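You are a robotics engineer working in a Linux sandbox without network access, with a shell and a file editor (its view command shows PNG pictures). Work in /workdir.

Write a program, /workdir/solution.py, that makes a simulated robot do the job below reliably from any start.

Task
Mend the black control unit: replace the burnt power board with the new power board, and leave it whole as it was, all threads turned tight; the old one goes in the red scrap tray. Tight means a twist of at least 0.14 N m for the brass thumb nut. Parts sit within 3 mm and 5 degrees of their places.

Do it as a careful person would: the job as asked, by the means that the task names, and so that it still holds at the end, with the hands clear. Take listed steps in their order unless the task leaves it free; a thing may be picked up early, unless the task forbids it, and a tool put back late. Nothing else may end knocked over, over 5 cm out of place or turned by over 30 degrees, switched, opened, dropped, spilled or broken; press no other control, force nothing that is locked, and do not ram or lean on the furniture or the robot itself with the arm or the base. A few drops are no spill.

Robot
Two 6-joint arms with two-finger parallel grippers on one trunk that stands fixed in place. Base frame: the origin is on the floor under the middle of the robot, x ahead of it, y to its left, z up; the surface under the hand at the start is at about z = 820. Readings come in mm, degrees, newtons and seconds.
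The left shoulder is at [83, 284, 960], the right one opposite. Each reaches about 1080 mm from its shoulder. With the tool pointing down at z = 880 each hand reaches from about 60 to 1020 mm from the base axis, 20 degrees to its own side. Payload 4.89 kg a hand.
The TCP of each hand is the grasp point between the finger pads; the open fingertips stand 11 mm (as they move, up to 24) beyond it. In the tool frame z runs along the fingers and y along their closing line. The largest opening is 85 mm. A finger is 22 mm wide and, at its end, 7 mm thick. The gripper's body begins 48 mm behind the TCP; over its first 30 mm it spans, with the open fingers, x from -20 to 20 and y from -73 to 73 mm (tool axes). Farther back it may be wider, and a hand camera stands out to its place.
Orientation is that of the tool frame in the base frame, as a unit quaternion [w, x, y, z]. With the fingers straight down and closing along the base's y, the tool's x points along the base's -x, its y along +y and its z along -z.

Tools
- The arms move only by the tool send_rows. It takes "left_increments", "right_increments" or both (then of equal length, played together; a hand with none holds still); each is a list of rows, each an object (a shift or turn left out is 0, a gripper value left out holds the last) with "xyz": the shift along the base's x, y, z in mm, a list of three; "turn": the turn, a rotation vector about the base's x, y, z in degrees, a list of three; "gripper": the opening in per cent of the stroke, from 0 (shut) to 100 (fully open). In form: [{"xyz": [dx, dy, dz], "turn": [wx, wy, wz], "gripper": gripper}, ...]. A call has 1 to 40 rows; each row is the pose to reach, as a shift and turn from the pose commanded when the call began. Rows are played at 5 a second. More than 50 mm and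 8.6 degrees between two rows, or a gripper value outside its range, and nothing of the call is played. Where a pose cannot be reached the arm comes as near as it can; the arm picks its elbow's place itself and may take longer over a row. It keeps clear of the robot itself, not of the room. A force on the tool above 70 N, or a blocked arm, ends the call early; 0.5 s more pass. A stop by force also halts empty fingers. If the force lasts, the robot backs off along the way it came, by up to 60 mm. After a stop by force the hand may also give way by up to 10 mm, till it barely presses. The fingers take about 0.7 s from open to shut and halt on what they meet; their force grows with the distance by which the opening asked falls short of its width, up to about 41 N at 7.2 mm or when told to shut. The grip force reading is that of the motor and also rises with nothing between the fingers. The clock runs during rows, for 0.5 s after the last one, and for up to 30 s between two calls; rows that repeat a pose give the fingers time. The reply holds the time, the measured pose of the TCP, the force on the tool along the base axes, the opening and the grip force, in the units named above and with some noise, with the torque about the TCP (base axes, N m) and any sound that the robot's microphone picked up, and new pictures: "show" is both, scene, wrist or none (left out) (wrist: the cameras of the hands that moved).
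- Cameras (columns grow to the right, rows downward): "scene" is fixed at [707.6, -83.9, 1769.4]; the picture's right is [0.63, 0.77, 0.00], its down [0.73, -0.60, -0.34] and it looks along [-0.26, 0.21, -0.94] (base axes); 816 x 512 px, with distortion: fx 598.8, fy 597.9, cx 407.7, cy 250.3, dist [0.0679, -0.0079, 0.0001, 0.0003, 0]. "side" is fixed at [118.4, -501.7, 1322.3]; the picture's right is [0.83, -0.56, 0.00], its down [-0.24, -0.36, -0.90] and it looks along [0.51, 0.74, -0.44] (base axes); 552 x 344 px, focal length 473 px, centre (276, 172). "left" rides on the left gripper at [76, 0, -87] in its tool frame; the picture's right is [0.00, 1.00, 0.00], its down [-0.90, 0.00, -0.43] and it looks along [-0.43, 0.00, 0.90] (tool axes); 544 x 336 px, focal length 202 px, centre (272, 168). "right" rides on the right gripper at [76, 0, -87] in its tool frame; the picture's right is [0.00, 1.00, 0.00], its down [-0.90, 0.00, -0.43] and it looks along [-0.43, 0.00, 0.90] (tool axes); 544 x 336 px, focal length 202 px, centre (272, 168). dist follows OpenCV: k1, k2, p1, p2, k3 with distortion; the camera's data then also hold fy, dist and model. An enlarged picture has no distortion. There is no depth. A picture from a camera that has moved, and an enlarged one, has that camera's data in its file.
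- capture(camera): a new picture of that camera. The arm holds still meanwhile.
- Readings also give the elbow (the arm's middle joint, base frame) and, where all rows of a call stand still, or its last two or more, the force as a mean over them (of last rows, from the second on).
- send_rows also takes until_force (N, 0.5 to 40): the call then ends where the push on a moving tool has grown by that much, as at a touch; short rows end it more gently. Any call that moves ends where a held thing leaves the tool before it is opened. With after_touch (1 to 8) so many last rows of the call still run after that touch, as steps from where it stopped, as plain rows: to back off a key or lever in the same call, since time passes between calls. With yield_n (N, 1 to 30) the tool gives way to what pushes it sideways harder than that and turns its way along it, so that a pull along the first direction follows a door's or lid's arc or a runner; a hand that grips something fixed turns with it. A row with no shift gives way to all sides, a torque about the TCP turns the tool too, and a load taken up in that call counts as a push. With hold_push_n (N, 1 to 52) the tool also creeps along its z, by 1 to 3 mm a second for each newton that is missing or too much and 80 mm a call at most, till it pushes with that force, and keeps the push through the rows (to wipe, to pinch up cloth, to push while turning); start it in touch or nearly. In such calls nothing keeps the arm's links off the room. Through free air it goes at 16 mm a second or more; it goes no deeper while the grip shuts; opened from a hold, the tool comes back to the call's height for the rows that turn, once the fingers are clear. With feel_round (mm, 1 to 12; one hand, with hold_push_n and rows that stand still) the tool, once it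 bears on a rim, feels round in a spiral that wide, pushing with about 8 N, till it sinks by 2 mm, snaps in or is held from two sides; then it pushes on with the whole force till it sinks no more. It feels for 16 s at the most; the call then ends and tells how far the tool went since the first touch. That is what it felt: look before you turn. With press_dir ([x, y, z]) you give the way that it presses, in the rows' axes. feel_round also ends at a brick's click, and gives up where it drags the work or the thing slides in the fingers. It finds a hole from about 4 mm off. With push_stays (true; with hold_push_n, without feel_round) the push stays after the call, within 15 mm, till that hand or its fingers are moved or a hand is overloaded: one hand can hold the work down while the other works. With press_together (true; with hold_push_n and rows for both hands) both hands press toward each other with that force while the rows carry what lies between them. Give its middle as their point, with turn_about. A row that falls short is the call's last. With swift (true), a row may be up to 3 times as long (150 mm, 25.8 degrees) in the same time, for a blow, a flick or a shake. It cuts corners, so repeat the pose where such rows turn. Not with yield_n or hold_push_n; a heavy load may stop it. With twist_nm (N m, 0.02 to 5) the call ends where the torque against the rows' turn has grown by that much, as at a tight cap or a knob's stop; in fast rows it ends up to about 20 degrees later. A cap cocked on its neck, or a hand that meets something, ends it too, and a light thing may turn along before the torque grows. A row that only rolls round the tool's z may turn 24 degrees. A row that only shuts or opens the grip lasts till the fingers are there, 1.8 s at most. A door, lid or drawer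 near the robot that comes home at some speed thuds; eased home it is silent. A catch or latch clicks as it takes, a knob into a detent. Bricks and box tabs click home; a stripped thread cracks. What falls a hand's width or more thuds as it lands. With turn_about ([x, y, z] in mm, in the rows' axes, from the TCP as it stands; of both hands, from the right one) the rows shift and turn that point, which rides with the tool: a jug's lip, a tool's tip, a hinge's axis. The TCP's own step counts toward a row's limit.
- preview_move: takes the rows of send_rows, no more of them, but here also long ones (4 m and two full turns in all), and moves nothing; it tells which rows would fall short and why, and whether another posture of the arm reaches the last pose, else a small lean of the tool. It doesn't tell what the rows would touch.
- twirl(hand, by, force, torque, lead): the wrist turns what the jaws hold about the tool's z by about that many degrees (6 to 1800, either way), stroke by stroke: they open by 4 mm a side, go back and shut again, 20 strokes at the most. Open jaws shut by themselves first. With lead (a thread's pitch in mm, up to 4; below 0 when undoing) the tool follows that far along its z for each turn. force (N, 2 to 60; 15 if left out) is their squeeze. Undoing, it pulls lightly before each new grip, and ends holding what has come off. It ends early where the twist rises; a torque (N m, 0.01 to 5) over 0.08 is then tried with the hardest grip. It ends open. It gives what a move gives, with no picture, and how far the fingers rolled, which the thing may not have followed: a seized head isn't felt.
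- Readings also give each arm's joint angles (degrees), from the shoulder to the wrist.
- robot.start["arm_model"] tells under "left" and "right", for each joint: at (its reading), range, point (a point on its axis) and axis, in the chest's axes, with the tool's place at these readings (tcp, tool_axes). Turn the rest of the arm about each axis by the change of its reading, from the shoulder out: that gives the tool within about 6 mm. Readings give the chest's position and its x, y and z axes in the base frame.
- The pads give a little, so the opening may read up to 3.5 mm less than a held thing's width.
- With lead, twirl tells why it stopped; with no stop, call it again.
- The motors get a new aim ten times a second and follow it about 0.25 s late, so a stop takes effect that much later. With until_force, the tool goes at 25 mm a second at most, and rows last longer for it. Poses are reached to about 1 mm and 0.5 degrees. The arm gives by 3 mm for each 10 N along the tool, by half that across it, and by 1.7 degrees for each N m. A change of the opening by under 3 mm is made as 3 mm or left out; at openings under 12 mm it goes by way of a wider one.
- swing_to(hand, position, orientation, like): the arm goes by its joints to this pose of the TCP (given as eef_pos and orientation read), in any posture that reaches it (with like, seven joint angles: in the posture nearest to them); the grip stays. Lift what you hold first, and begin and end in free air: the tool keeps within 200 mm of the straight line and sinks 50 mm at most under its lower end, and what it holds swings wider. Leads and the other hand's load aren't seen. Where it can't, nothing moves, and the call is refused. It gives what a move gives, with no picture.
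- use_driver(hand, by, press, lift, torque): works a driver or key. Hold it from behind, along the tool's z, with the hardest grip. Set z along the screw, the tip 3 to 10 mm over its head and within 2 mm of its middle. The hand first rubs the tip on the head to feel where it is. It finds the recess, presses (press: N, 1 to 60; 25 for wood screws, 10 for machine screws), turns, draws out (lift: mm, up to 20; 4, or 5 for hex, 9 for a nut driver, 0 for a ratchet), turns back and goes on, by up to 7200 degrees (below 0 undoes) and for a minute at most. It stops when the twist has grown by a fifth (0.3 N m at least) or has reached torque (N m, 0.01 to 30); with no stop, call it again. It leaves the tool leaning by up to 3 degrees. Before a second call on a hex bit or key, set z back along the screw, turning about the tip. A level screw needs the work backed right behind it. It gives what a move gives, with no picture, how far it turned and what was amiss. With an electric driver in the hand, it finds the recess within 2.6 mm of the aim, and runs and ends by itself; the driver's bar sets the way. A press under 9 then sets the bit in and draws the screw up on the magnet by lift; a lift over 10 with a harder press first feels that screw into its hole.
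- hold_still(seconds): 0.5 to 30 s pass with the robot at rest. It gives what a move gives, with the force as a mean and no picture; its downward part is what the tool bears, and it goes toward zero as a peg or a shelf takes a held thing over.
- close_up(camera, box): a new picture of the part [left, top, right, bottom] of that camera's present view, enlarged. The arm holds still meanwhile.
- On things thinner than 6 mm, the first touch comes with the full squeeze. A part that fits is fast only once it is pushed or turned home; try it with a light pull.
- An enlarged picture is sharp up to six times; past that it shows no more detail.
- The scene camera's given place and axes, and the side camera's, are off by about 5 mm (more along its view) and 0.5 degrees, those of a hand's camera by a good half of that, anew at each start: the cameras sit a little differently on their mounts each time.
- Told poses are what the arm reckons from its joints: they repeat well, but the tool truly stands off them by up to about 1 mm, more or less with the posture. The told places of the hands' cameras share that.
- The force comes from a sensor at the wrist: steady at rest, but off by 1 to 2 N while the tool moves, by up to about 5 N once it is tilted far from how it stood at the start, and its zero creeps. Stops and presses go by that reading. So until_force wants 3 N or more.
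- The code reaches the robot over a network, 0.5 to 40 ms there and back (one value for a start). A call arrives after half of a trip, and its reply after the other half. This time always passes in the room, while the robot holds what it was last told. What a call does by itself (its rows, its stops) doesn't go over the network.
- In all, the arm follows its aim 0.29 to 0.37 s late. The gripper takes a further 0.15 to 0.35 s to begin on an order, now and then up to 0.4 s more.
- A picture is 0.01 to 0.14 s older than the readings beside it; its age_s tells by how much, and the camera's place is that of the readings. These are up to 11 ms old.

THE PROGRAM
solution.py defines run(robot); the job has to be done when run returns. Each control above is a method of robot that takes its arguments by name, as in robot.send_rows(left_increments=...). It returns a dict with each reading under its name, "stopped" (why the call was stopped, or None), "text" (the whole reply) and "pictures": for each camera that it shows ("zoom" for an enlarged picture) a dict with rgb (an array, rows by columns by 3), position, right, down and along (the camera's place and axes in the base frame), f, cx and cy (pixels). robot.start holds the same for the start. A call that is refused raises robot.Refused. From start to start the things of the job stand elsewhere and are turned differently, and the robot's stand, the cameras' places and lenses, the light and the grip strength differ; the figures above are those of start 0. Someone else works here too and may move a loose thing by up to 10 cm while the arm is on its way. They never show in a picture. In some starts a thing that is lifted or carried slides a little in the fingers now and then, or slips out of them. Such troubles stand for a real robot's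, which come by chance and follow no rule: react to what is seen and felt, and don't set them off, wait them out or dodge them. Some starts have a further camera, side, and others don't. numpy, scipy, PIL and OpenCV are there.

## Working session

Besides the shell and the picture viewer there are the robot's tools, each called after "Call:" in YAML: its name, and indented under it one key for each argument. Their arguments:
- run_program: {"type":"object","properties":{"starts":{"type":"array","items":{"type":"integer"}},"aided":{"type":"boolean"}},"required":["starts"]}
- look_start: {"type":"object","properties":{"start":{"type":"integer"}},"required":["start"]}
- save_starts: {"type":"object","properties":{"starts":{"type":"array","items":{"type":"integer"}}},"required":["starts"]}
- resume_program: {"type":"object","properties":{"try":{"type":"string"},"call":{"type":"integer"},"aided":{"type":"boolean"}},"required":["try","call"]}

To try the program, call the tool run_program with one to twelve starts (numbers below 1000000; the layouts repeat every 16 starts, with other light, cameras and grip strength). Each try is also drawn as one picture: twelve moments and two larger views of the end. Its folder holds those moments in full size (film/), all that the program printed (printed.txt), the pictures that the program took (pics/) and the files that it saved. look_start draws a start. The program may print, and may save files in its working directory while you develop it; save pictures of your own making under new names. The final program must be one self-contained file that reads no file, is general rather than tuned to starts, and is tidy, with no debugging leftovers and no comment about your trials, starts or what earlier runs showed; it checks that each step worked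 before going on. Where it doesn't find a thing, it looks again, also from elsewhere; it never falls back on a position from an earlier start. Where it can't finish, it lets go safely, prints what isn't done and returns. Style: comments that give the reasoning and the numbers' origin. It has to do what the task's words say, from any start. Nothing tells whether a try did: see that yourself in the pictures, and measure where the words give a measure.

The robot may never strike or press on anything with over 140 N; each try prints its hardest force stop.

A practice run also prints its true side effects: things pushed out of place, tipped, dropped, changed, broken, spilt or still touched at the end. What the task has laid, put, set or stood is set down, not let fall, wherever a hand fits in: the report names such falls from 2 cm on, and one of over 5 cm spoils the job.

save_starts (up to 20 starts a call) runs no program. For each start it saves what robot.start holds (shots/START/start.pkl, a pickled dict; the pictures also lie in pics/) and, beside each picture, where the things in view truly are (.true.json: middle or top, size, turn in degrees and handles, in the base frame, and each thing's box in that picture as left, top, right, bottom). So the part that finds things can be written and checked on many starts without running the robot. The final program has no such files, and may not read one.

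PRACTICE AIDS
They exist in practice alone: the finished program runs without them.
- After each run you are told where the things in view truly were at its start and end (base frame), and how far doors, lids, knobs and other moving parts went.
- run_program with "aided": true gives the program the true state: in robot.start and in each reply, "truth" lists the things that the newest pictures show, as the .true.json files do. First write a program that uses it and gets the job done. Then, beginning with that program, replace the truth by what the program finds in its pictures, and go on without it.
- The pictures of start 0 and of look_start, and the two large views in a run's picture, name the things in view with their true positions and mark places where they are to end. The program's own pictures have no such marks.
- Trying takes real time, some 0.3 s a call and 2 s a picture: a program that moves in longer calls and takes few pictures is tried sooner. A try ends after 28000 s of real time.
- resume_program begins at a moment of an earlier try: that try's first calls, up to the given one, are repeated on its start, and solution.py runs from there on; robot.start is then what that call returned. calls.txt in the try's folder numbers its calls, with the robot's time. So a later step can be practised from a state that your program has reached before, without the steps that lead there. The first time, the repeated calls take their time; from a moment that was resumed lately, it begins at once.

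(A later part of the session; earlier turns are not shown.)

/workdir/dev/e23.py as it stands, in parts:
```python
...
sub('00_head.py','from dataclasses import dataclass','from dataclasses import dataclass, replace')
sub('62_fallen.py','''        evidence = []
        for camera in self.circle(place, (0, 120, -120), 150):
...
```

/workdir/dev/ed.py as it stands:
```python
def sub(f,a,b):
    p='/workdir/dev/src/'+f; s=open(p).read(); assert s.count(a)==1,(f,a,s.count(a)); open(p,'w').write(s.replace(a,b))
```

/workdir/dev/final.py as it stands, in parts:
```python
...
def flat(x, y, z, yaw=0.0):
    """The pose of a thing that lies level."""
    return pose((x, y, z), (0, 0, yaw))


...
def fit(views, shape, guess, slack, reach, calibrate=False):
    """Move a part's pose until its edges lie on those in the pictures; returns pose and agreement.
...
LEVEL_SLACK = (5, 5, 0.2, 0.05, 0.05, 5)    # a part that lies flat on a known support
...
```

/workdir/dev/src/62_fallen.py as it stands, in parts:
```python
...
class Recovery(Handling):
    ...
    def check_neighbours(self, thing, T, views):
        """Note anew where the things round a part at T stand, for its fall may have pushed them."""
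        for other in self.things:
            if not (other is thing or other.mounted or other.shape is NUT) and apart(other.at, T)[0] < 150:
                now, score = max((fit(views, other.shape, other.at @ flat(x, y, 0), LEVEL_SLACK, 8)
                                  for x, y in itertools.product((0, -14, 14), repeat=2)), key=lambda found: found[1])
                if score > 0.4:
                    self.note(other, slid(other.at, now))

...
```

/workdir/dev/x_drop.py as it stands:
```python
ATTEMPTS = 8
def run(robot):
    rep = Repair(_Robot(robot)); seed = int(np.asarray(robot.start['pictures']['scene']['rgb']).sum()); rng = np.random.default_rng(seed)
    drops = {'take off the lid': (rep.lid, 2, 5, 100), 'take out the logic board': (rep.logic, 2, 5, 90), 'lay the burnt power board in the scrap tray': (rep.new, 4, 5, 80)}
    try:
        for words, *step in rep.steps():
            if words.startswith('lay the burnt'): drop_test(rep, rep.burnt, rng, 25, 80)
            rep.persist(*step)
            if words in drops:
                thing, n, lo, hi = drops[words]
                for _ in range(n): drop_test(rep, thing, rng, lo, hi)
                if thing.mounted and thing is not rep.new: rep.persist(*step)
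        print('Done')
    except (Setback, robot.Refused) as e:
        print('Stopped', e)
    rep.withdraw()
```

```bash
cd /workdir/dev; python - <<'E'
from ed import sub
sub('62_fallen.py', """                now, score = max((fit(views, other.shape, other.at @ flat(x, y, 0), LEVEL_SLACK, 8)
                                  for x, y in itertools.product((0, -14, 14), repeat=2)), key=lambda found: found[1])
""", """                guesses = [other.at @ flat(x, y, 0) for x, y in itertools.product((0, -14, 14), repeat=2)]
                now, score = max((fit(views, other.shape, guess, LEVEL_SLACK, 8) for guess in guesses),
                                 key=lambda found: found[1])
""")
E
awk 'length>112 {print FILENAME": "FNR": "length}' src/*.py; sh build.sh "dev/state.py dev/x_drop.py"; cat state.py | head -60; cat src/70_repair.py
```

```text
2428 solution.py

# ---- state dump / restore for resumed tries ----
import zlib as _zl, base64 as _b64
_states = {}
def dump_state(rep, tag):
    start = dict(rep.robot.start); start['pictures'] = {k: {**v, 'rgb': np.asarray(v['rgb']).shape} for k, v in start['pictures'].items()}
    s = dict(tag=tag, call=_n['call'], start={k: v for k, v in start.items() if k != 'truth'},
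             things=[dict(at=t.at, mounted=t.mounted, berth=t.berth) for t in rep.things], unit=rep.case.shape is UNIT,
             bare=np.packbits(rep.bare), specks=np.packbits(rep.specks), origin=rep.origin, stray=rep.things.index(rep.stray) if rep.stray else None,
             readings={k: v for k, v in rep.hand.readings.items() if k not in ('pictures', 'text', 'truth')},
             arms={n: dict(mount=a.mount, calibrated=a.calibrated, aim=a.aim) for n, a in rep.arms.items()})
    _states[_n['call']] = _zl.compress(_pk.dumps(s)); _pk.dump(_states, open('states.pkl', 'wb')); LOG('STATE', _n['call'], tag)
def restore_state(robot, blob):
    s = _pk.loads(_zl.decompress(_b64.b64decode(blob))); start = s['start']
    for v in start['pictures'].values(): v['rgb'] = np.zeros(v['rgb'], np.uint8)
    robot.start = start; rep = Repair(robot); _n['call'] = s['call']
    for t, d in zip(rep.things, s['things']): t.at, t.mounted, t.berth = d['at'], d['mounted'], d['berth']
    rep.case.shape = UNIT if s['unit'] else CASE; rep.origin = s['origin']; rep.stray = None if s['stray'] is None else rep.things[s['stray']]
    rep.bare, rep.specks = (np.unpackbits(s[k])[:rep.bare.size].reshape(rep.bare.shape).astype(bool) for k in ('bare', 'specks'))
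    rep.hand.readings.update(s['readings'])
    for n, a in rep.arms.items(): a.mount, a.calibrated, a.aim = (s['arms'][n][k] for k in ('mount', 'calibrated', 'aim'))
    return rep
def drop_test(rep, thing, rng, lo, hi):
    """Take a part, let it fall near the case, photograph, then recover."""
    done = []
    def step():
        if done: return
        rep.find_case()
        goal = rep.take(thing, rep.tray_places(), False) if thing is rep.burnt else rep.take(thing, rep.seats(thing), True)
        arm, grip = rep.load.arm, rep.load.grip
        for _ in range(200):
            d = rng.uniform(lo, hi); T = goal @ flat(*(d * heading(rng.uniform(0, 360))), rng.normal(0, .4 * d))
            outer = apply(T, list(itertools.product((-thing.shape.half[0], 0, thing.shape.half[0]), (-thing.shape.half[1], 0, thing.shape.half[1]), [0])))
            ok = rep.at_points(distance_transform_edt(rep.bare, CELL), outer).min() > (3 if thing is rep.burnt else 15)
            if ok and arm.reaches(hover(T @ grip)): break
        rep.travel(arm, T @ grip, step=30); rep.check_hold(); arm.set_fingers(32); arm.set_fingers(0); done.append(1)
        LOG('DROP', _n['call'], thing.name, show(inv(rep.case.at) @ T)[[0, 1, 3]])
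        rep.load, rep.stray = None, thing; rep.note(thing, flat(*T[:2, 3], TABLE, yaw_of(T)))
        arm.move(arm.aim); dump_state(rep, 'dropped ' + thing.name)
        raise Setback('.')
    rep.persist(step); LOG('RECOVERED', _n['call'], thing.name, thing.mounted)


# ----------------------------------------------------------------------------
# The repair. Each step starts from what it finds, so that it can be tried again.
# ----------------------------------------------------------------------------

PITCH = 1.0             # of the studs' thread
TURNS = 6.1             # from the thread's start to the lid
TIGHT = 0.14            # N m, as the task says


class Repair(Holding):

    def __init__(self, robot):
        super().__init__(robot)
        self.origin = None      # where the unit stood, if it had to be brought nearer

    def find_case(self):
        """Look at the case from straight above, with the hand in line with it."""
        def vantage():
            hand = self.hand
            options = [self.case.at @ flat(0, 0, TRANSIT, end) @ DOWN for end in (0, 180)]
            options = [T for T in options if hand.reaches(T)]
            if not options:
                return self.overlook(self.case)
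            return hand, min(options, key=lambda T: abs(hand.split(T)[5] - hand.split(hand.aim)[5]))

        self.case.shape = UNIT if self.lid.mounted else CASE
        self.find(self.case, vantage)

    def keep_berths(self, drawing_arm):
        """Keep a place free for each part, the hardest to serve first; tells whether all got one.

        The two power boards, if they have to change grips on their way, share one place.
        """
        for thing in self.things:
            thing.berth = None
        for thing, goals, exact in ((self.new, self.seats(self.new), True),
                                    (self.burnt, self.tray_places(), False)):
            if not self.plan(thing, thing.at, goals, exact):
                self.burnt.berth = self.parking(thing, goals, exact).goal
        for thing in (self.logic, self.lid, *self.nuts):
            arms = [self.hand, drawing_arm] if thing is self.logic else [self.hand]
            thing.berth = next(self.spots(thing, arms), [None])[0]
            if thing.berth is None:
                return False
        return True

    def workable(self, T):
        """Whether the job can be done, with 6 mm of reach to spare, on a unit that stands at T."""
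        standing, farther = self.case.at, pose((6, 0, 0)) @ T
        self.note(self.case, T)
        try:
            drawing = self.rim_hold(farther)
            return (drawing and all(self.lid_hold(farther, seat) for seat in NUT_SEATS)
                    and self.keep_berths(drawing[0]))
        except Setback:
            return False
        finally:
            self.note(self.case, standing)

    def bring_near(self):
        """If the two arms cannot work on the unit where it stands, carry it to where they can."""
        case = self.case

        def planner():
            for thing in self.things:
                thing.berth = None
            distance = np.maximum(*(norm(self.grid - arm.base, axis=-1) for arm in self.arms.values()))
            for goals in itertools.islice(self.spots(case, [self.hand], cost=3 * distance), 15):
                for goal in sorted(goals, key=lambda goal: apart(goal, case.at)[1])[:8]:
                    plan = self.plan(case, case.at, [goal])
                    if plan and self.workable(goal):
                        return plan
            raise Setback('there is no place where both hands can work on the unit')

        self.find_case()
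        if not self.workable(case.at):
            if self.origin is None:
                self.origin = case.at
            self.set_down(self.fetch(case, planner))
            self.chart()

    def put_back(self):
        """A unit that is well within the task's 5 cm and 30 degrees of its place is spared another carry."""
        if self.origin is not None and np.any(np.greater(apart(self.origin, self.case.at), (35, 20))):
            self.set_down(self.take(self.case, [self.origin], False))

    def rolls(self, point, start, end, rise=0.0):
        """Steps that roll the upright hand about a point, from one turn of the wrist to another."""
        shares = np.linspace(0, 1, int(np.ceil(abs(end - start) / 23.8)) + 1)[1:]      # 24 degrees a row
        return [(self.hand.upright(point + UP * rise * s, start + (end - start) * s), None) for s in shares]

    def regrip(self, point, start, end, opening):
        """Steps that let go of a nut, turn the wrist back and take it again."""
        here = self.hand.upright(point, start)
        return [(here, None), (here, NUT.grip_width + 6), *self.rolls(point, start, end),
                (self.hand.upright(point, end), opening)]

    @contextmanager
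    def at_nut(self, nut):
        """Have the hand over a nut and the unit held down; gives the ends of the wrist's stroke."""
        self.find_case()
        found = self.lid_hold(self.case.at, nut.seat)
        if not found:
            raise Setback('no second hand can reach the lid to hold it down')
        low, high, hold = found
        hand, before = self.hand, self.case.at
        waiting = hover(hand.upright(nut.at[:3, 3], (low + high) / 2))
        self.travel(hand, waiting, 28)
        with self.holding(hold):
            # Pressing may have shifted it a little; the two hands now hide much of it.
            if not self.confirm(hand.name, self.case, sure=0.25) or max(apart(before, self.case.at)) > 4:
                raise Setback('the unit has moved')
            try:
                yield low, high
            finally:
                self.let_go(hand)
                hand.move(waiting)

    def unscrew(self, nut):
        """Turn a nut off its stud and lift it away."""
        hand = self.hand
        with self.at_nut(nut) as (low, high):
            travel = (high - low) / 360 * PITCH
            start = apply(nut.at, (0, 0, NUT.grip_z))
            self.straddle(hand, nut, hand.upright(start, low))
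            hand.set_fingers(0)
            for stroke in range(int(2 * TURNS * PITCH / travel)):
                point = start + UP * min(stroke * travel, TURNS * PITCH)
                # An opening of 16 mm squeezes with about 25 N.
                steps = self.regrip(point, high, low, 16) if stroke else []
                hand.play(steps + self.rolls(point, low, high, travel))
                if (stroke + 1) * travel > (TURNS + 0.2) * PITCH:
                    self.clasp(hand, nut, lifted(nut.at, TURNS * PITCH))
                    if self.draw():
                        return self.lift()
                    self.load = None
            raise Setback(f'the {nut.name} does not come off')

    def unplug(self, logic):
        """Draw the logic board out; it is a push fit, which holds more than the case weighs."""
        self.find_case()
        found = self.rim_hold(self.case.at)
        if not found:
            raise Setback('no second hand can reach the case to hold it down')
        arm, grip, hold = found
        self.travel(arm, logic.at @ grip)
        self.grasp(arm, logic, grip)
        with self.holding(hold):
            if not self.draw(10):       # its plug lets go at about 6 N
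                raise Setback('the logic board does not come out')
        self.lift()

    def pick_off(self, lid):
        self.find_case()
        self.fetch(lid, lambda: self.parking(lid))

    def remove(self, thing, draw):
        """Take a part off the unit and leave it on the table."""
        if thing.mounted:
            draw(thing)
            self.park()

    def tray_places(self):
        """Either way along the tray, a board fits in it within 18 degrees."""
        return [self.tray.at @ flat(0, 0, TRAY_FLOOR, end + yaw) for end in (0, 180) for yaw in (0, -18, 18)]

    def scrap(self):
        if self.burnt.mounted:
            self.find_case()
        self.find(self.tray)
        if not self.scrapped():
            self.set_down(self.take(self.burnt, self.tray_places(), False))
            self.find(self.tray)
        if not self.scrapped():
            raise Setback('the burnt power board is not in the tray')

    def insert(self, thing, tips, rest):
        """Bring a part down over studs or pins with their tips at that height, to rest mm over its seat."""
        hand = self.hand
        self.find_case()
        goal = self.take(thing, self.seats(thing), True)
        entry = tips - thing.seat[2, 3]
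        # A part that twice seems too high may have slid down in the fingers; a look will then tell.
        for allowed in (1.5, min(SAG, entry - rest - 3)):
            self.carry(goal)
            height = self.lower(goal, entry, exact=True)
            if rest + 1.5 < height < entry + 3:     # it stands on the tips, or the lid's 3 mm lip on the rim
                hand.play([(hand.aim, None)] * 5, hold_push_n=8, feel_round=4)
                self.check_hold()
                height = self.height_over(goal)
            if -2.5 < height - rest < allowed:
                thing.mounted, thing.at = True, goal
                return
        raise Setback(f'the {thing.name} does not go down into its place')

    def leave_seated(self, thing, rest=0.0):
        """Let go of a part in its seat, which may have been dragged a little, and see that it lies there."""
        held = self.hand.tool @ inv(self.load.grip)
        self.release(slid(lifted(self.case.at @ thing.seat, rest), held))
        self.travel(self.hand, self.hand.aim, OPEN)
        if not (self.confirm(self.hand.name, thing) and self.sits(thing)):
            self.stray = thing
            raise Setback(f'the {thing.name} does not lie in its place')

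    def fit_loose(self, thing, tips, rest=0.0):
        """Fit a part that simply rests in its place."""
        if not thing.mounted:
            self.insert(thing, tips, rest)
            self.leave_seated(thing, rest)

    def fit_logic(self):
        """The logic board rests 1 mm high until about 15 N snap it into its plug."""
        hand, logic = self.hand, self.logic
        if logic.mounted:
            self.find_case()
            grip = self.plan(logic, logic.at, [logic.at], True).grip
            self.travel(hand, logic.at @ grip)
            self.grasp(hand, logic, grip)
        else:
            self.insert(logic, STUD_TIP, 1)
        snapped, zero = False, hand.read('force')[2]
        while not snapped and hand.read('force')[2] < zero + 28 and self.height_over(logic.at) > -4:
            snapped = 'snap' in hand.play([(lifted(hand.aim, -depth), None) for depth in (1, 2, 2)])['text']
        pressed = hand.read('force')[2] > zero + 25
        hand.move(hand.tool)
        self.leave_seated(logic)
        if not (snapped or pressed):
            raise Setback('the logic board does not snap in')

    def tighten(self, point, start):
        """Turn a nut on with the hardest grip, 2 degrees at a time; returns the greatest twist.

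        It goes from snug to tight within 4 degrees. Half as much again as the task asks
        covers the sensor's noise and the thread's friction.
        """
        hand, twist = self.hand, 0.0
        zero = hand.read('moment')[2]
        hand.set_fingers(0)
        for turn in np.arange(start - 2, start - 61, -2):
            hand.play([(hand.upright(point, turn), None)] * 2)
            twist = max(twist, hand.read('moment')[2] - zero)
            if twist > 1.5 * TIGHT:
                break
        return twist, turn

    def fit_nut(self, nut):
        hand = self.hand
        self.fit_loose(nut, STUD_TIP, NUT_REST)
        with self.at_nut(nut) as (low, high):
            travel = (high - low) / 360 * PITCH
            point = apply(nut.at, (0, 0, NUT.grip_z + 1))
            self.straddle(hand, nut, hand.upright(point, high))
            turn = high
            for turns in (TURNS + 0.3, 1, 1, 2):
                for _ in range(int(np.ceil(turns * PITCH / travel))):
                    # 1.5 mm of push start the thread; so light a grip slips once the nut is snug.
                    pushed = point - 1.5 * UP
                    hand.play(self.regrip(point, turn, high, 17) + [(hand.upright(pushed, high), None)]
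                              + self.rolls(pushed, high, low, -travel))
                    turn = low
                hand.play(self.regrip(point, turn, high, None) + [(hand.upright(point, high), None)])
                twist, turn = self.tighten(point, high)
                if hand.read('gripper_width') < 14:
                    self.stray = nut
                    raise Setback(f'the {nut.name} has come off its stud')
                if twist > 1.35 * TIGHT:
                    return
            raise Setback(f'the {nut.name} does not come tight')

    def steps(self):
        """What has to be done, in its order: words, method and arguments."""
        return [
            ('find the things', self.survey),
            ('bring the unit within reach', self.bring_near),
            ('calibrate the camera', self.calibrate),
            *((f'take off the {nut.name}', self.remove, nut, self.unscrew) for nut in self.nuts),
            ('take off the lid', self.remove, self.lid, self.pick_off),
            ('take out the logic board', self.remove, self.logic, self.unplug),
            ('lay the burnt power board in the scrap tray', self.scrap),
            ('fit the new power board', self.fit_loose, self.new, PIN_TIP),
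            ('plug in the logic board', self.fit_logic),
            ('put on the lid', self.fit_loose, self.lid, STUD_TIP),
            *((f'screw the {nut.name} tight', self.fit_nut, nut) for nut in self.nuts),
            ('put the unit back', self.put_back),
        ]

    def withdraw(self):
        """Set down what is still held, wherever it first touches, and take both hands away."""
        self.let_go(*self.arms.values())
        if self.load:
            with suppress(Setback):
                self.park()
        if self.load:
            self.drop_off()
            self.let_go(*self.arms.values())
        for arm in self.arms.values():
            self.rest(arm)


def run(robot):
    repair = Repair(robot)
    steps = repair.steps()
    try:
        while steps:
            repair.persist(*steps[0][1:])
            del steps[0]
    except (Setback, robot.Refused) as reason:
        print(f'Stopped: {reason}. Not done:', '; '.join(step[0] for step in steps))
    try:
        repair.withdraw()
    except (Setback, robot.Refused) as reason:
        print(f'The hands could not be taken away: {reason}.')
```

Call:
run_program:
  starts: [3,4,6,13,14,9]

```text
start 3: the program ran to its end; ended at 928 s after 387 calls; force stops 0; side effects: ctl burnt was dropped, not set down; picture: runs/043_start3/film.png
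truly, at the start (base frame, mm): control unit case middle [833.0, -84.0, 850.0], turned -65.0 degrees; new power board middle [786.0, 139.0, 831.0], turned -116.0 degrees; control unit lid middle [830.0, -78.0, 870.0], turned -65.0 degrees; brass thumb nut middle [808.0, -31.0, 875.0], turned -65.0 degrees; brass thumb nut middle [852.0, -125.0, 875.0], turned -65.0 degrees; ctl scrap top [900.0, 89.0, 824.0], turned -92.0 degrees
truly, at the end (base frame, mm): control unit case middle [833.0, -83.0, 850.0], turned -66.0 degrees; new power board middle [786.0, 139.0, 831.0], turned -116.0 degrees; control unit lid middle [936.0, -49.0, 829.0], turned -52.0 degrees; blue logic board middle [793.0, -253.0, 827.0], turned 90.0 degrees; brass thumb nut middle [788.0, -456.0, 828.0], turned -31.0 degrees; brass thumb nut middle [772.0, 48.0, 828.0], turned -41.0 degrees; burnt power board middle [922.0, 113.0, 835.0], turned -74.0 degrees; ctl scrap top [901.0, 100.0, 824.0], turned -92.0 degrees
truly, parts that move: power lock switch turns from -13 (shut) to 13 (open) degrees: -13 at the start, -13 to -13 on the way, -13 at the end; throttle knob turns from 0 (shut) to 230 (open) degrees: 0 at the start, 0 to 0 on the way, 0 at the end
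Trying again: ..
Trying again: ..
Trying again: ..
Trying again: ..
Trying again: ..
Trying again: the fingers cannot get at the burnt power board.
Trying again: the fingers cannot get at the burnt power board.
Trying again: the fingers cannot get at the burnt power board.
Trying again: the fingers cannot get at the burnt power board.
Trying again: the fingers cannot get at the burnt power board.
Trying again: the fingers cannot get at the burnt power board.
Stopped the fingers cannot get at the burnt power board

start 4: the program ran to its end; ended at 1232 s after 534 calls; force stops 0; side effects: none; picture: runs/043_start4/film.png
truly, at the start (base frame, mm): control unit case middle [595.0, -73.0, 850.0], turned -20.0 degrees; new power board middle [421.0, 6.0, 831.0], turned -145.0 degrees; control unit lid middle [589.0, -71.0, 870.0], turned -20.0 degrees; brass thumb nut middle [540.0, -54.0, 875.0], turned -20.0 degrees; brass thumb nut middle [638.0, -89.0, 875.0], turned -20.0 degrees; ctl scrap top [502.0, 99.0, 824.0], turned -45.0 degrees; steel parts dish middle [608.0, 184.0, 841.0], turned -45.0 degrees; red scrap tray middle [502.0, 99.0, 831.0], turned -45.0 degrees; soft paint brush middle [750.0, 255.0, 828.0], turned -37.0 degrees; smoky glass fuse middle [770.0, 79.0, 825.0], turned -59.0 degrees; clear glass fuse middle [751.0, 46.0, 825.0], turned -33.0 degrees; power lock switch middle [830.0, 8.0, 853.0], turned to -13.0 degrees (shut -13.0, open 13.0); lab beaker middle [898.0, 233.0, 867.0], turned -45.0 degrees; throttle knob middle [865.0, -26.0, 860.0], turned to 0.0 degrees (shut 0.0, open 230.0); wash bowl middle [788.0, 392.0, 854.0], turned -45.0 degrees; test throttle box middle [852.0, -18.0, 834.0], turned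 -45.0 degrees
truly, at the end (base frame, mm): control unit case middle [594.0, -76.0, 850.0], turned -21.0 degrees; new power board middle [591.0, -78.0, 835.0], turned -13.0 degrees; control unit lid middle [742.0, -141.0, 829.0], turned -15.0 degrees; blue logic board middle [707.0, -267.0, 827.0], turned 75.0 degrees; brass thumb nut middle [607.0, -198.0, 828.0], turned -58.0 degrees; brass thumb nut middle [718.0, -26.0, 828.0], turned -51.0 degrees; burnt power board middle [501.0, 100.0, 835.0], turned -27.0 degrees; ctl scrap top [502.0, 99.0, 824.0], turned -45.0 degrees
truly, parts that move: power lock switch turns from -13 (shut) to 13 (open) degrees: -13 at the start, -13 to -13 on the way, -13 at the end; throttle knob turns from 0 (shut) to 230 (open) degrees: 0 at the start, 0 to 0 on the way, 0 at the end
Trying again: ..
Trying again: ..
Trying again: the logic board did not come down on its place.
Trying again: ..
Trying again: ..
Trying again: ..
Trying again: ..
Trying again: ..
Trying again: ..
Trying again: ..
Trying again: the fingers cannot get at the new power board.
Trying again: the fingers cannot get at the new power board.
Trying again: the fingers cannot get at the new power board.
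Trying again: the fingers cannot get at the new power board.
Trying again: the fingers cannot get at the new power board.
Trying again: the fingers cannot get at the new power board.
Stopped the fingers cannot get at the new power board

start 6: the program ran to its end; ended at 1508 s after 690 calls; force stops 0; side effects: none; picture: runs/043_start6/film.png
truly, at the start (base frame, mm): control unit case middle [667.0, -107.0, 850.0], turned -60.0 degrees; new power board middle [437.0, -26.0, 831.0], turned 98.0 degrees; control unit lid middle [663.0, -102.0, 870.0], turned -60.0 degrees; brass thumb nut middle [637.0, -57.0, 875.0], turned -60.0 degrees; brass thumb nut middle [690.0, -147.0, 875.0], turned -60.0 degrees; ctl scrap top [509.0, 76.0, 824.0], turned -52.0 degrees; steel parts dish middle [608.0, 184.0, 841.0], turned -45.0 degrees; red scrap tray middle [509.0, 76.0, 831.0], turned -52.0 degrees; soft paint brush middle [750.0, 255.0, 828.0], turned -37.0 degrees; clear glass fuse middle [751.0, 46.0, 825.0], turned -33.0 degrees; smoky glass fuse middle [770.0, 79.0, 825.0], turned -59.0 degrees; power lock switch middle [830.0, 8.0, 853.0], turned to -13.0 degrees (shut -13.0, open 13.0); wash bowl middle [788.0, 392.0, 854.0], turned -45.0 degrees; lab beaker middle [898.0, 233.0, 867.0], turned -45.0 degrees; throttle knob middle [865.0, -26.0, 860.0], turned to 0.0 degrees (shut 0.0, open 230.0); test throttle box middle [852.0, -18.0, 834.0], turned -45.0 degrees
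truly, at the end (base frame, mm): control unit case middle [667.0, -109.0, 850.0], turned -60.0 degrees; new power board middle [663.0, -103.0, 835.0], turned -59.0 degrees; control unit lid middle [664.0, -103.0, 870.0], turned -60.0 degrees; brass thumb nut middle [637.0, -59.0, 875.0], turned -78.0 degrees; brass thumb nut middle [690.0, -148.0, 875.0], turned -78.0 degrees; burnt power board middle [490.0, 88.0, 835.0], turned -52.0 degrees; ctl scrap top [506.0, 79.0, 824.0], turned -54.0 degrees
truly, parts that move: power lock switch turns from -13 (shut) to 13 (open) degrees: -13 at the start, -13 to -13 on the way, -13 at the end; throttle knob turns from 0 (shut) to 230 (open) degrees: 0 at the start, 0 to 0 on the way, 0 at the end
Trying again: ..
Trying again: ..
Trying again: ..
Trying again: ..
Trying again: ..
Trying again: ..
Trying again: ..
Trying again: ..
Trying again: ..
Done

start 13: the program ran to its end; ended at 1737 s after 777 calls; force stops 0; side effects: none; picture: runs/043_start13/film.png
truly, at the start (base frame, mm): control unit case middle [745.0, 46.0, 850.0], turned -39.0 degrees; new power board middle [666.0, -29.0, 831.0], turned -20.0 degrees; control unit lid middle [740.0, 50.0, 870.0], turned -39.0 degrees; brass thumb nut middle [700.0, 82.0, 875.0], turned -39.0 degrees; brass thumb nut middle [781.0, 17.0, 875.0], turned -39.0 degrees; ctl scrap top [542.0, 112.0, 824.0], turned -15.0 degrees; steel parts dish middle [679.0, 255.0, 841.0], turned -45.0 degrees; soft paint brush middle [820.0, 326.0, 828.0], turned -37.0 degrees; wash bowl middle [859.0, 463.0, 854.0], turned -45.0 degrees; red scrap tray middle [542.0, 112.0, 831.0], turned -15.0 degrees
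truly, at the end (base frame, mm): control unit case middle [746.0, 40.0, 850.0], turned -40.0 degrees; new power board middle [741.0, 45.0, 835.0], turned -40.0 degrees; control unit lid middle [741.0, 43.0, 870.0], turned -40.0 degrees; brass thumb nut middle [701.0, 77.0, 875.0], turned -50.0 degrees; brass thumb nut middle [781.0, 11.0, 875.0], turned -99.0 degrees; burnt power board middle [542.0, 109.0, 835.0], turned -34.0 degrees; ctl scrap top [542.0, 112.0, 824.0], turned -15.0 degrees
truly, parts that move: power lock switch turns from -13 (shut) to 13 (open) degrees: -13 at the start, -13 to -13 on the way, -13 at the end; throttle knob turns from 0 (shut) to 230 (open) degrees: 0 at the start, 0 to 0 on the way, 0 at the end
Trying again: ..
Trying again: ..
Trying again: ..
Trying again: ..
Trying again: ..
Trying again: something was in the way of the fingers at the burnt power board.
Trying again: ..
Trying again: ..
Trying again: ..
Trying again: the new power board is not in the fingers.
Trying again: ..
Done

start 14: the program ran to its end; ended at 2450 s after 1038 calls; force stops 0; side effects: ctl power on the floor; picture: runs/043_start14/film.png
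truly, at the start (base frame, mm): control unit case middle [611.0, -10.0, 850.0], turned -38.0 degrees; new power board middle [430.0, 48.0, 831.0], turned -139.0 degrees; control unit lid middle [606.0, -6.0, 870.0], turned -38.0 degrees; brass thumb nut middle [565.0, 26.0, 875.0], turned -38.0 degrees; brass thumb nut middle [647.0, -38.0, 875.0], turned -38.0 degrees; ctl scrap top [481.0, 165.0, 824.0], turned -45.0 degrees; steel parts dish middle [573.0, 290.0, 841.0], turned -45.0 degrees; soft paint brush middle [714.0, 361.0, 828.0], turned -37.0 degrees; red scrap tray middle [481.0, 165.0, 831.0], turned -45.0 degrees; smoky glass fuse middle [735.0, 185.0, 825.0], turned -59.0 degrees; clear glass fuse middle [716.0, 152.0, 825.0], turned -33.0 degrees; wash bowl middle [753.0, 499.0, 854.0], turned -45.0 degrees; lab beaker middle [863.0, 339.0, 867.0], turned -45.0 degrees; power lock switch middle [795.0, 114.0, 853.0], turned to -13.0 degrees (shut -13.0, open 13.0); throttle knob middle [829.0, 80.0, 860.0], turned to 0.0 degrees (shut 0.0, open 230.0); test throttle box middle [817.0, 88.0, 834.0], turned -45.0 degrees
truly, at the end (base frame, mm): control unit case middle [612.0, -11.0, 850.0], turned -38.0 degrees; new power board middle [289.0, -794.0, 14.0], turned -98.0 degrees; control unit lid middle [737.0, -117.0, 829.0], turned -45.0 degrees; blue logic board middle [686.0, 85.0, 827.0], turned -30.0 degrees; brass thumb nut middle [482.0, -30.0, 828.0], turned 25.0 degrees; brass thumb nut middle [607.0, -158.0, 830.0], turned 162.0 degrees; burnt power board middle [480.0, 164.0, 835.0], turned -28.0 degrees; ctl scrap top [480.0, 164.0, 824.0], turned -45.0 degrees; steel parts dish middle [573.0, 290.0, 841.0], turned -45.0 degrees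; red scrap tray middle [480.0, 164.0, 831.0], turned -45.0 degrees
truly, parts that move: power lock switch turns from -13 (shut) to 13 (open) degrees: -13 at the start, -13 to -13 on the way, -13 at the end; throttle knob turns from 0 (shut) to 230 (open) degrees: 0 at the start, 0 to 0 on the way, 0 at the end
Trying again: ..
Trying again: ..
Trying again: ..
Trying again: ..
Trying again: ..
Trying again: ..
Trying again: the new power board is nowhere to be seen.
Trying again: the new power board is nowhere to be seen.
Trying again: the new power board is nowhere to be seen.
Trying again: the new power board is nowhere to be seen.
Trying again: the new power board is nowhere to be seen.
Trying again: the new power board is nowhere to be seen.
Stopped the new power board is nowhere to be seen

start 9: the program ran to its end; ended at 1607 s after 728 calls; force stops 0; side effects: none; picture: runs/043_start9/film.png
truly, at the start (base frame, mm): control unit case middle [747.0, -153.0, 850.0], turned -106.0 degrees; new power board middle [646.0, -1.0, 831.0], turned 38.0 degrees; control unit lid middle [749.0, -147.0, 870.0], turned -106.0 degrees; brass thumb nut middle [764.0, -97.0, 875.0], turned -106.0 degrees; brass thumb nut middle [735.0, -197.0, 875.0], turned -106.0 degrees; ctl scrap top [735.0, 141.0, 824.0], turned -96.0 degrees; red scrap tray middle [735.0, 141.0, 831.0], turned -96.0 degrees; throttle knob middle [943.0, -180.0, 860.0], turned to 0.0 degrees (shut 0.0, open 230.0)
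truly, at the end (base frame, mm): control unit case middle [748.0, -156.0, 850.0], turned -107.0 degrees; new power board middle [751.0, -149.0, 835.0], turned -107.0 degrees; control unit lid middle [751.0, -151.0, 870.0], turned -107.0 degrees; brass thumb nut middle [765.0, -100.0, 875.0], turned 114.0 degrees; brass thumb nut middle [735.0, -200.0, 875.0], turned 140.0 degrees; burnt power board middle [736.0, 146.0, 835.0], turned -78.0 degrees; ctl scrap top [735.0, 141.0, 824.0], turned -96.0 degrees
truly, parts that move: throttle knob turns from 0 (shut) to 230 (open) degrees: 0 at the start, 0 to 0 on the way, 0 at the end; power lock switch turns from -13 (shut) to 13 (open) degrees: -13 at the start, -13 to -13 on the way, -13 at the end
Trying again: ..
Trying again: ..
Trying again: ..
Trying again: ..
Trying again: ..
Trying again: ..
Trying again: ..
Trying again: ..
Trying again: ..
Done
```

```bash
cd /workdir; ls runs/043_start14 | head; grep -n -E "DROP|RECOVERED|STATE" runs/043_start14/log.txt | tail -8; tail -n +1 runs/043_start14/log.txt | awk '/DROP/{n++} n>=6' | head -40 | cut -c1-200; echo ----; grep -n -E "DROP|RECOVERED|STATE" runs/043_start4/log.txt | tail -4; awk '/DROP/{n++} n>=9' runs/043_start4/log.txt | head -30 | cut -c1-200; cat dev/pc.py
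```

```text
calls.txt
film
film.png
fits.pkl
log.txt
pics
printed.txt
solution.py
states.pkl
375:DROP 294 logic board [ 63.81 -24.06   8.03]
377:STATE 295 dropped logic board
423:RECOVERED 322 logic board False
442:DROP 337 burnt power board [-141.46   45.61   11.16]
444:STATE 338 dropped burnt power board
497:RECOVERED 359 burnt power board False
545:DROP 397 new power board [ 20.61 -47.67   0.35]
547:STATE 398 dropped new power board
DROP 397 new power board [ 20.61 -47.67   0.35]
398 t853.3 r persist.step.move n2 [593.3 -58.7 931.8  -0.1  -0.1 120.8] e [ 0.2 -0.5 -0.2] 0.16 F [-1.4  1.2  0.7] Mz -0.01 w 0.0  
STATE 398 dropped new power board
SETBACK 398 .
399 t855.4 r circle.travel.move n7 [593.3 -58.8 970.1  -0.2  -0.    0.2] e [ 0.3 -0.6  0.1] 0.25 F [-0.8  0.2  0.2] Mz -0.02 w 85.2  
401 t858.0 r circle.travel.move n7 [593.3 -58.6 970.    0.1   0.1 120.3] e [ 0.3 -0.4  0. ] 0.33 F [-1.2  1.2  0.6] Mz -0.02 w 85.2  
403 t861.6 r circle.travel.move n12 [ 593.2  -58.7  970.1   -0.    -0.  -119.8] e [ 0.2 -0.5  0.1] 0.14 F [-1.3  0.7  1.2] Mz -0.02 w 85.2  
      body [400, 402, 404] q 0 [ 743.82 -163.75  873.09  132.84  -89.38   49.23] tilt 95
405 t877.5 r circle.travel.move n7 [605.7  -7.7 970.   -0.2  -0.2   0.4] e [-0.3  0.2  0. ] 0.46 F [-1.1  0.6  0.8] Mz 0.0 w 85.2  
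407 t880.2 r circle.travel.move n7 [605.6  -7.7 970.2   0.1   0.2 120.3] e [-0.4  0.2  0.2] 0.37 F [-0.9  0.6  1.2] Mz -0.02 w 85.2  
409 t883.9 r circle.travel.move n12 [ 605.7   -7.7  970.4   -0.    -0.  -119.7] e [-0.3  0.2  0.4] 0.28 F [-1.7  0.6  0.5] Mz -0.01 w 85.2  
      body [406, 408, 410] q 0 [410.49 170.   867.79 163.4   49.04 -35.78] tilt 60
411 t900.1 r circle.travel.move n7 [732.7 -58.4 969.7   0.2   0.1   0.4] e [-0.3 -0.2 -0.3] 0.45 F [-1.   1.4  0.5] Mz -0.01 w 85.2  
413 t902.7 r circle.travel.move n7 [732.6 -58.2 970.2   0.2   0.2 120.4] e [-0.4 -0.   0.2] 0.45 F [-0.8  0.7  0.6] Mz 0.0 w 85.2  
415 t906.4 r circle.travel.move n12 [ 732.6  -58.3  969.9   -0.2    0.  -119.6] e [-0.4 -0.1 -0.1] 0.43 F [-1.4  0.9  0.9] Mz -0.01 w 85.2  
      body [412, 414, 416] q 0 [940.18  -2.24 861.05  -2.59 -43.76  33.06] tilt 55
417 t923.3 r circle.travel.move n8 [592.9  81.6 969.7  -0.1  -0.    0.3] e [-0.1 -0.2 -0.3] 0.29 F [-0.8  0.9  1.1] Mz -0.02 w 85.2  
419 t926.0 r circle.travel.move n7 [592.5  81.8 969.8   0.    0.1 120.2] e [-0.5 -0.  -0.2] 0.24 F [-0.7  0.1  1.1] Mz -0.01 w 85.2  
421 t929.6 r circle.travel.move n12 [ 592.4   81.9  969.9   -0.     0.2 -119.8] e [-0.6  0.1 -0.1] 0.25 F [-0.3  0.4  0.7] Mz 0.0 w 85.2  
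      body [418, 420, 422] q 0 [ 419.68  190.32  879.36 -124.25   99.24   -8.83] tilt 99
423 t945.4 r circle.travel.move n7 [453.3 -58.9 969.8  -0.1  -0.    0.5] e [ 0.3 -0.7 -0.2] 0.41 F [-1.1  0.5  1.1] Mz -0.01 w 85.2  
425 t948.0 r circle.travel.move n7 [453.3 -58.6 969.7   0.   -0.  120.2] e [ 0.3 -0.4 -0.3] 0.1 F [-0.8  1.2  1.4] Mz -0.01 w 85.2  
427 t951.6 r circle.travel.move n12 [ 452.8  -58.7  969.9   -0.1    0.2 -119.7] e [-0.2 -0.5 -0.1] 0.38 F [-0.8  0.7  1.7] Mz -0.01 w 85.2  
      body [424, 426, 428] q 4 [624.45 -25.   876.75   7.3  147.97  -7.11] tilt 118
429 t966.3 r circle.travel.move n6 [ 593.  -198.6  970.1   -0.2   -0.2    0.4] e [-0.  -0.4  0.1] 0.48 F [-1.   0.5  0.5] Mz -0.02 w 85.2  
431 t968.9 r circle.travel.move n7 [ 593.1 -198.2  970.2    0.    -0.   120.3] e [ 0.1 -0.   0.2] 0.27 F [-0.5  0.6  0.5] Mz -0.01 w 85.2  
433 t972.5 r circle.travel.move n12 [ 593.1 -198.2  970.1   -0.2    0.  -119.9] e [ 0.1 -0.   0.1] 0.17 F [-0.7  0.1  1.4] Mz -0.01 w 85.2  
      body [430, 432, 434] q 22 [490.1  -31.88 888.89 -67.69  85.85 -43.52] tilt 93
      seek 435 820.0 [(0.51, array([486.03, 164.81, 152.  ])), (0.32, array([441.03, 188.81, 152.  ]))]
      seek 435 845.0 [(0.48, array([483.03, 164.81, 152.  ])), (0.3, array([438.03, 188.81, -32.  ]))]
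      seek 435 870.0 [(0.45, array([480.03, 161.81, -24.  ]))]
      fit 436 search.sight.confirm POWER q 0.02 [440.16 189.18 823.26 -27.32  -0.03  -0.1 ] d [-0.94 -0.09  3.26  0.68 -0.03 -0.1 ]
      fit 436 search.sight.confirm POWER q 0.06 [439.25 189.8  823.39 152.34   0.15   0.15] d [ 1.1  -0.14  0.13 -0.33  0.12  0.05]
      fit 436 search.sight.confirm POWER q 0.08 [439.43 189.61 824.06 -27.     1.14   4.72] d [-1.79 -0.04  4.06  1.    1.14  4.72]
      fit 436 search.sight.confirm POWER q 0.07 [439.33 189.6  824.6  -27.     1.01   4.91] d [-0.13 -0.04  0.53 -0.   -0.13  0.19]
      fit 436 search.sight.confirm POWER q 0.04 [438.94 189.53 826.24 153.14   0.21  -5.82] d [ 0.58  0.25  2.14  0.12  1.37 -1.1 ]
      fit 437 search.sight.confirm POWER q 0.03 [436.19 187.72 845.92 -27.33   0.    -0.1 ] d [-0.99 -1.9   0.92  4.67  0.   -0.1 ]
      fit 437 search.sight.confirm POWER q 0.04 [435.26 188.45 845.68 152.25  -0.01   0.1 ] d [ 1.16 -0.22 -0.24 -0.42 -0.01  0.  ]
      fit 437 search.sight.confirm POWER q 0.03 [437.43 188.48 839.15 -27.07  -6.18   3.88] d [-0.34 -0.6  -5.85  4.93 -6.18  3.88]
      fit 437 search.sight.confirm POWER q 0.03 [437.88 188.21 839.72 -26.63  -5.73   8.09] d [ 0.48 -0.1   0.6   0.89  0.43  4.15]
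----
632:STATE 463 dropped new power board
654:RECOVERED 475 new power board False
673:DROP 490 new power board [  7.36 -28.35 -10.04]
675:STATE 491 dropped new power board
DROP 490 new power board [  7.36 -28.35 -10.04]
491 t1059.0 r persist.step.move n2 [ 583.  -103.9  932.2    0.1    0.2  -49.7] e [-0.1 -0.8  0.2] 0.2 F [-0.1 -0.1 -0.4] Mz 0.03 w 0.0  
STATE 491 dropped new power board
SETBACK 491 .
492 t1060.5 r circle.travel.move n4 [ 582.9 -103.9  970.     0.1    0.     0.3] e [ 0.1 -0.9  0. ] 0.22 F [ 0.1 -0.2 -0.8] Mz 0.01 w 85.1  
494 t1063.1 r circle.travel.move n7 [ 583.1 -103.9  970.1   -0.1    0.1  119.9] e [ 0.3 -0.9  0.1] 0.22 F [ 0.  -0.1 -0.9] Mz 0.02 w 85.1  
496 t1066.7 r circle.travel.move n12 [ 583.1 -103.9  970.2   -0.2    0.  -119.8] e [ 0.3 -0.9  0.2] 0.22 F [-0.3 -0.6 -0.7] Mz 0.02 w 85.1  
      body [493, 495, 497] q 5058 [ 589.41  -78.91  847.78  -13.14 -177.29   -0.01] tilt 177
      fit 493 g.locate.check_neighbours CASE q 0.77 [586.84 -73.94 819.67 -21.13  -0.01   0.  ] d [ 0.64  0.2  -0.33  0.11 -0.01  0.  ]
      fit 493 g.locate.check_neighbours CASE q 0.08 [581.68 -87.55 819.84 -20.84  -0.    -0.  ] d [ 0.76 -0.35 -0.16  0.4  -0.   -0.  ]
      fit 493 g.locate.check_neighbours CASE q 0.04 [591.94 -60.88 819.82 -21.02  -0.     0.  ] d [ 0.67  0.23 -0.18  0.22 -0.    0.  ]
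      fit 493 g.locate.check_neighbours CASE q 0.04 [574.03 -68.97 819.64 -21.2   -0.     0.01] d [ 0.9   0.2  -0.36  0.03 -0.    0.01]
      fit 493 g.locate.check_neighbours CASE q 0.05 [569.06 -82.12 819.95 -20.17  -0.     0.  ] d [ 1.03  0.14 -0.05  1.06 -0.    0.  ]
      fit 493 g.locate.check_neighbours CASE q 0.03 [578.94 -56.47 819.98 -20.     0.     0.  ] d [ 0.94 -0.38 -0.02  1.24  0.    0.  ]
      fit 493 g.locate.check_neighbours CASE q 0.11 [599.15 -78.74 819.63 -21.17  -0.    -0.  ] d [-0.14  0.19 -0.37  0.07 -0.   -0.  ]
      fit 493 g.locate.check_neighbours CASE q 0.05 [593.21 -92.55 820.01 -21.76   0.     0.  ] d [-0.69 -0.83  0.01 -0.52  0.    0.  ]
      fit 493 g.locate.check_neighbours CASE q 0.04 [602.83 -66.08 820.02 -19.14  -0.    -0.  ] d [-1.3  -0.68  0.02  2.1  -0.   -0.  ]
      locate new power board [ 589.41  -78.91  847.01  -13.14 -177.29   -0.01] tilt 177 sits False
SETBACK 497 the fingers cannot get at the new power board
498 t1084.7 r circle.travel.move n7 [588.8 -79.5 970.2   0.   -0.1   0.3] e [-0.6 -0.6  0.2] 0.25 F [ 0.  -0.5 -0.4] Mz 0.02 w 85.1  
500 t1087.3 r circle.travel.move n7 [588.8 -79.4 970.3   0.1   0.2 119.9] e [-0.6 -0.5  0.3] 0.26 F [-0.3 -0.5 -0.4] Mz 0.01 w 85.1  
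502 t1090.9 r circle.travel.move n12 [ 588.6  -79.4  970.    -0.2   -0.1 -120. ] e [-0.8 -0.5  0. ] 0.26 F [ 0.   0.  -0.4] Mz 0.01 w 85.1  
      body [499, 501, 503] q 5105 [ 589.78  -78.55  848.39  -13.25 -178.55   -0.02] tilt 178
      fit 499 g.locate.check_neighbours CASE q 0.79 [586.84 -73.79 819.68 -21.1   -0.     0.01] d [-0.05  0.14 -0.32  0.03 -0.    0.01]
      fit 499 g.locate.check_neighbours CASE q 0.07 [582.6  -84.84 819.9  -21.16   0.     0.01] d [-0.03  2.31 -0.1  -0.03  0.    0.01]
      fit 499 g.locate.check_neighbours CASE q 0.04 [591.79 -61.09 819.83 -21.03  -0.     0.  ] d [-0.02 -0.23 -0.17  0.1  -0.    0.  ]
      fit 499 g.locate.check_neighbours CASE q 0.05 [574.07 -68.86 819.53 -21.1    0.     0.  ] d [ 0.25  0.14 -0.47  0.03  0.    0.  ]
      fit 499 g.locate.check_neighbours CASE q 0.03 [571.8  -81.95 820.   -17.41  -0.    -0.  ] d [ 2.86  1.11  0.    3.72 -0.   -0.  ]
      fit 499 g.locate.check_neighbours CASE q 0.03 [579.97 -56.18 820.   -22.33   0.     0.  ] d [ 1.19  0.09  0.   -1.2   0.    0.  ]
      fit 499 g.locate.check_neighbours CASE q 0.10 [599.17 -78.54 819.55 -21.1   -0.    -0.01] d [-0.84  0.16 -0.45  0.03 -0.   -0.01]
exec(open('/workdir/dev/vis.py').read())
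ims=[]
for a in sys.argv[1:]:
    run,cs=a.split(':'); m=picmap(run)
    for c in cs.split(','):
        im=cv2.resize(cv2.imread(m[int(c)]),(400,247)); cv2.putText(im,run[9:]+':'+c,(3,18),0,.6,(255,255,255),2); ims.append(im)
while len(ims)%4: ims.append(ims[0]*0)
cv2.imwrite('/workdir/dev/a.png',np.vstack([np.hstack(ims[i:i+4]) for i in range(0,len(ims),4)]))
```

```bash
cd /workdir/dev; python pc.py 043_start14:400,402,404,408 043_start4:493,495,497,499; grep -n -E "DROP" ../runs/043_start3/log.txt | tail -1; awk '/DROP/{n++} n>=5' ../runs/043_start3/log.txt | grep -E "body|locate |SETBACK|TRAY q 0.[3-9]" | head -8 | cut -c1-170
```

```text
452:DROP 337 burnt power board [-117.18  104.42  -14.08]
SETBACK 338 .
      body [340, 342, 344] q 3883 [ 920.95  107.04  842.25  -73.91 -179.32    0.02] tilt 177
      body [340, 342, 344, 346, 348, 350] q 4096 [ 921.37  106.71  841.89  -73.84 -178.98    0.03] tilt 178
      locate burnt power board [ 921.37  106.71  841.89  -73.84 -178.98    0.03] tilt 178 sits False
SETBACK 350 the fingers cannot get at the burnt power board
      body [352, 354, 356] q 4334 [ 920.85  107.02  842.25  -74.62 -178.76   -0.03] tilt 178
      locate burnt power board [ 920.85  107.02  842.25  -74.62 -178.76   -0.03] tilt 178 sits False
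SETBACK 356 the fingers cannot get at the burnt power board
```

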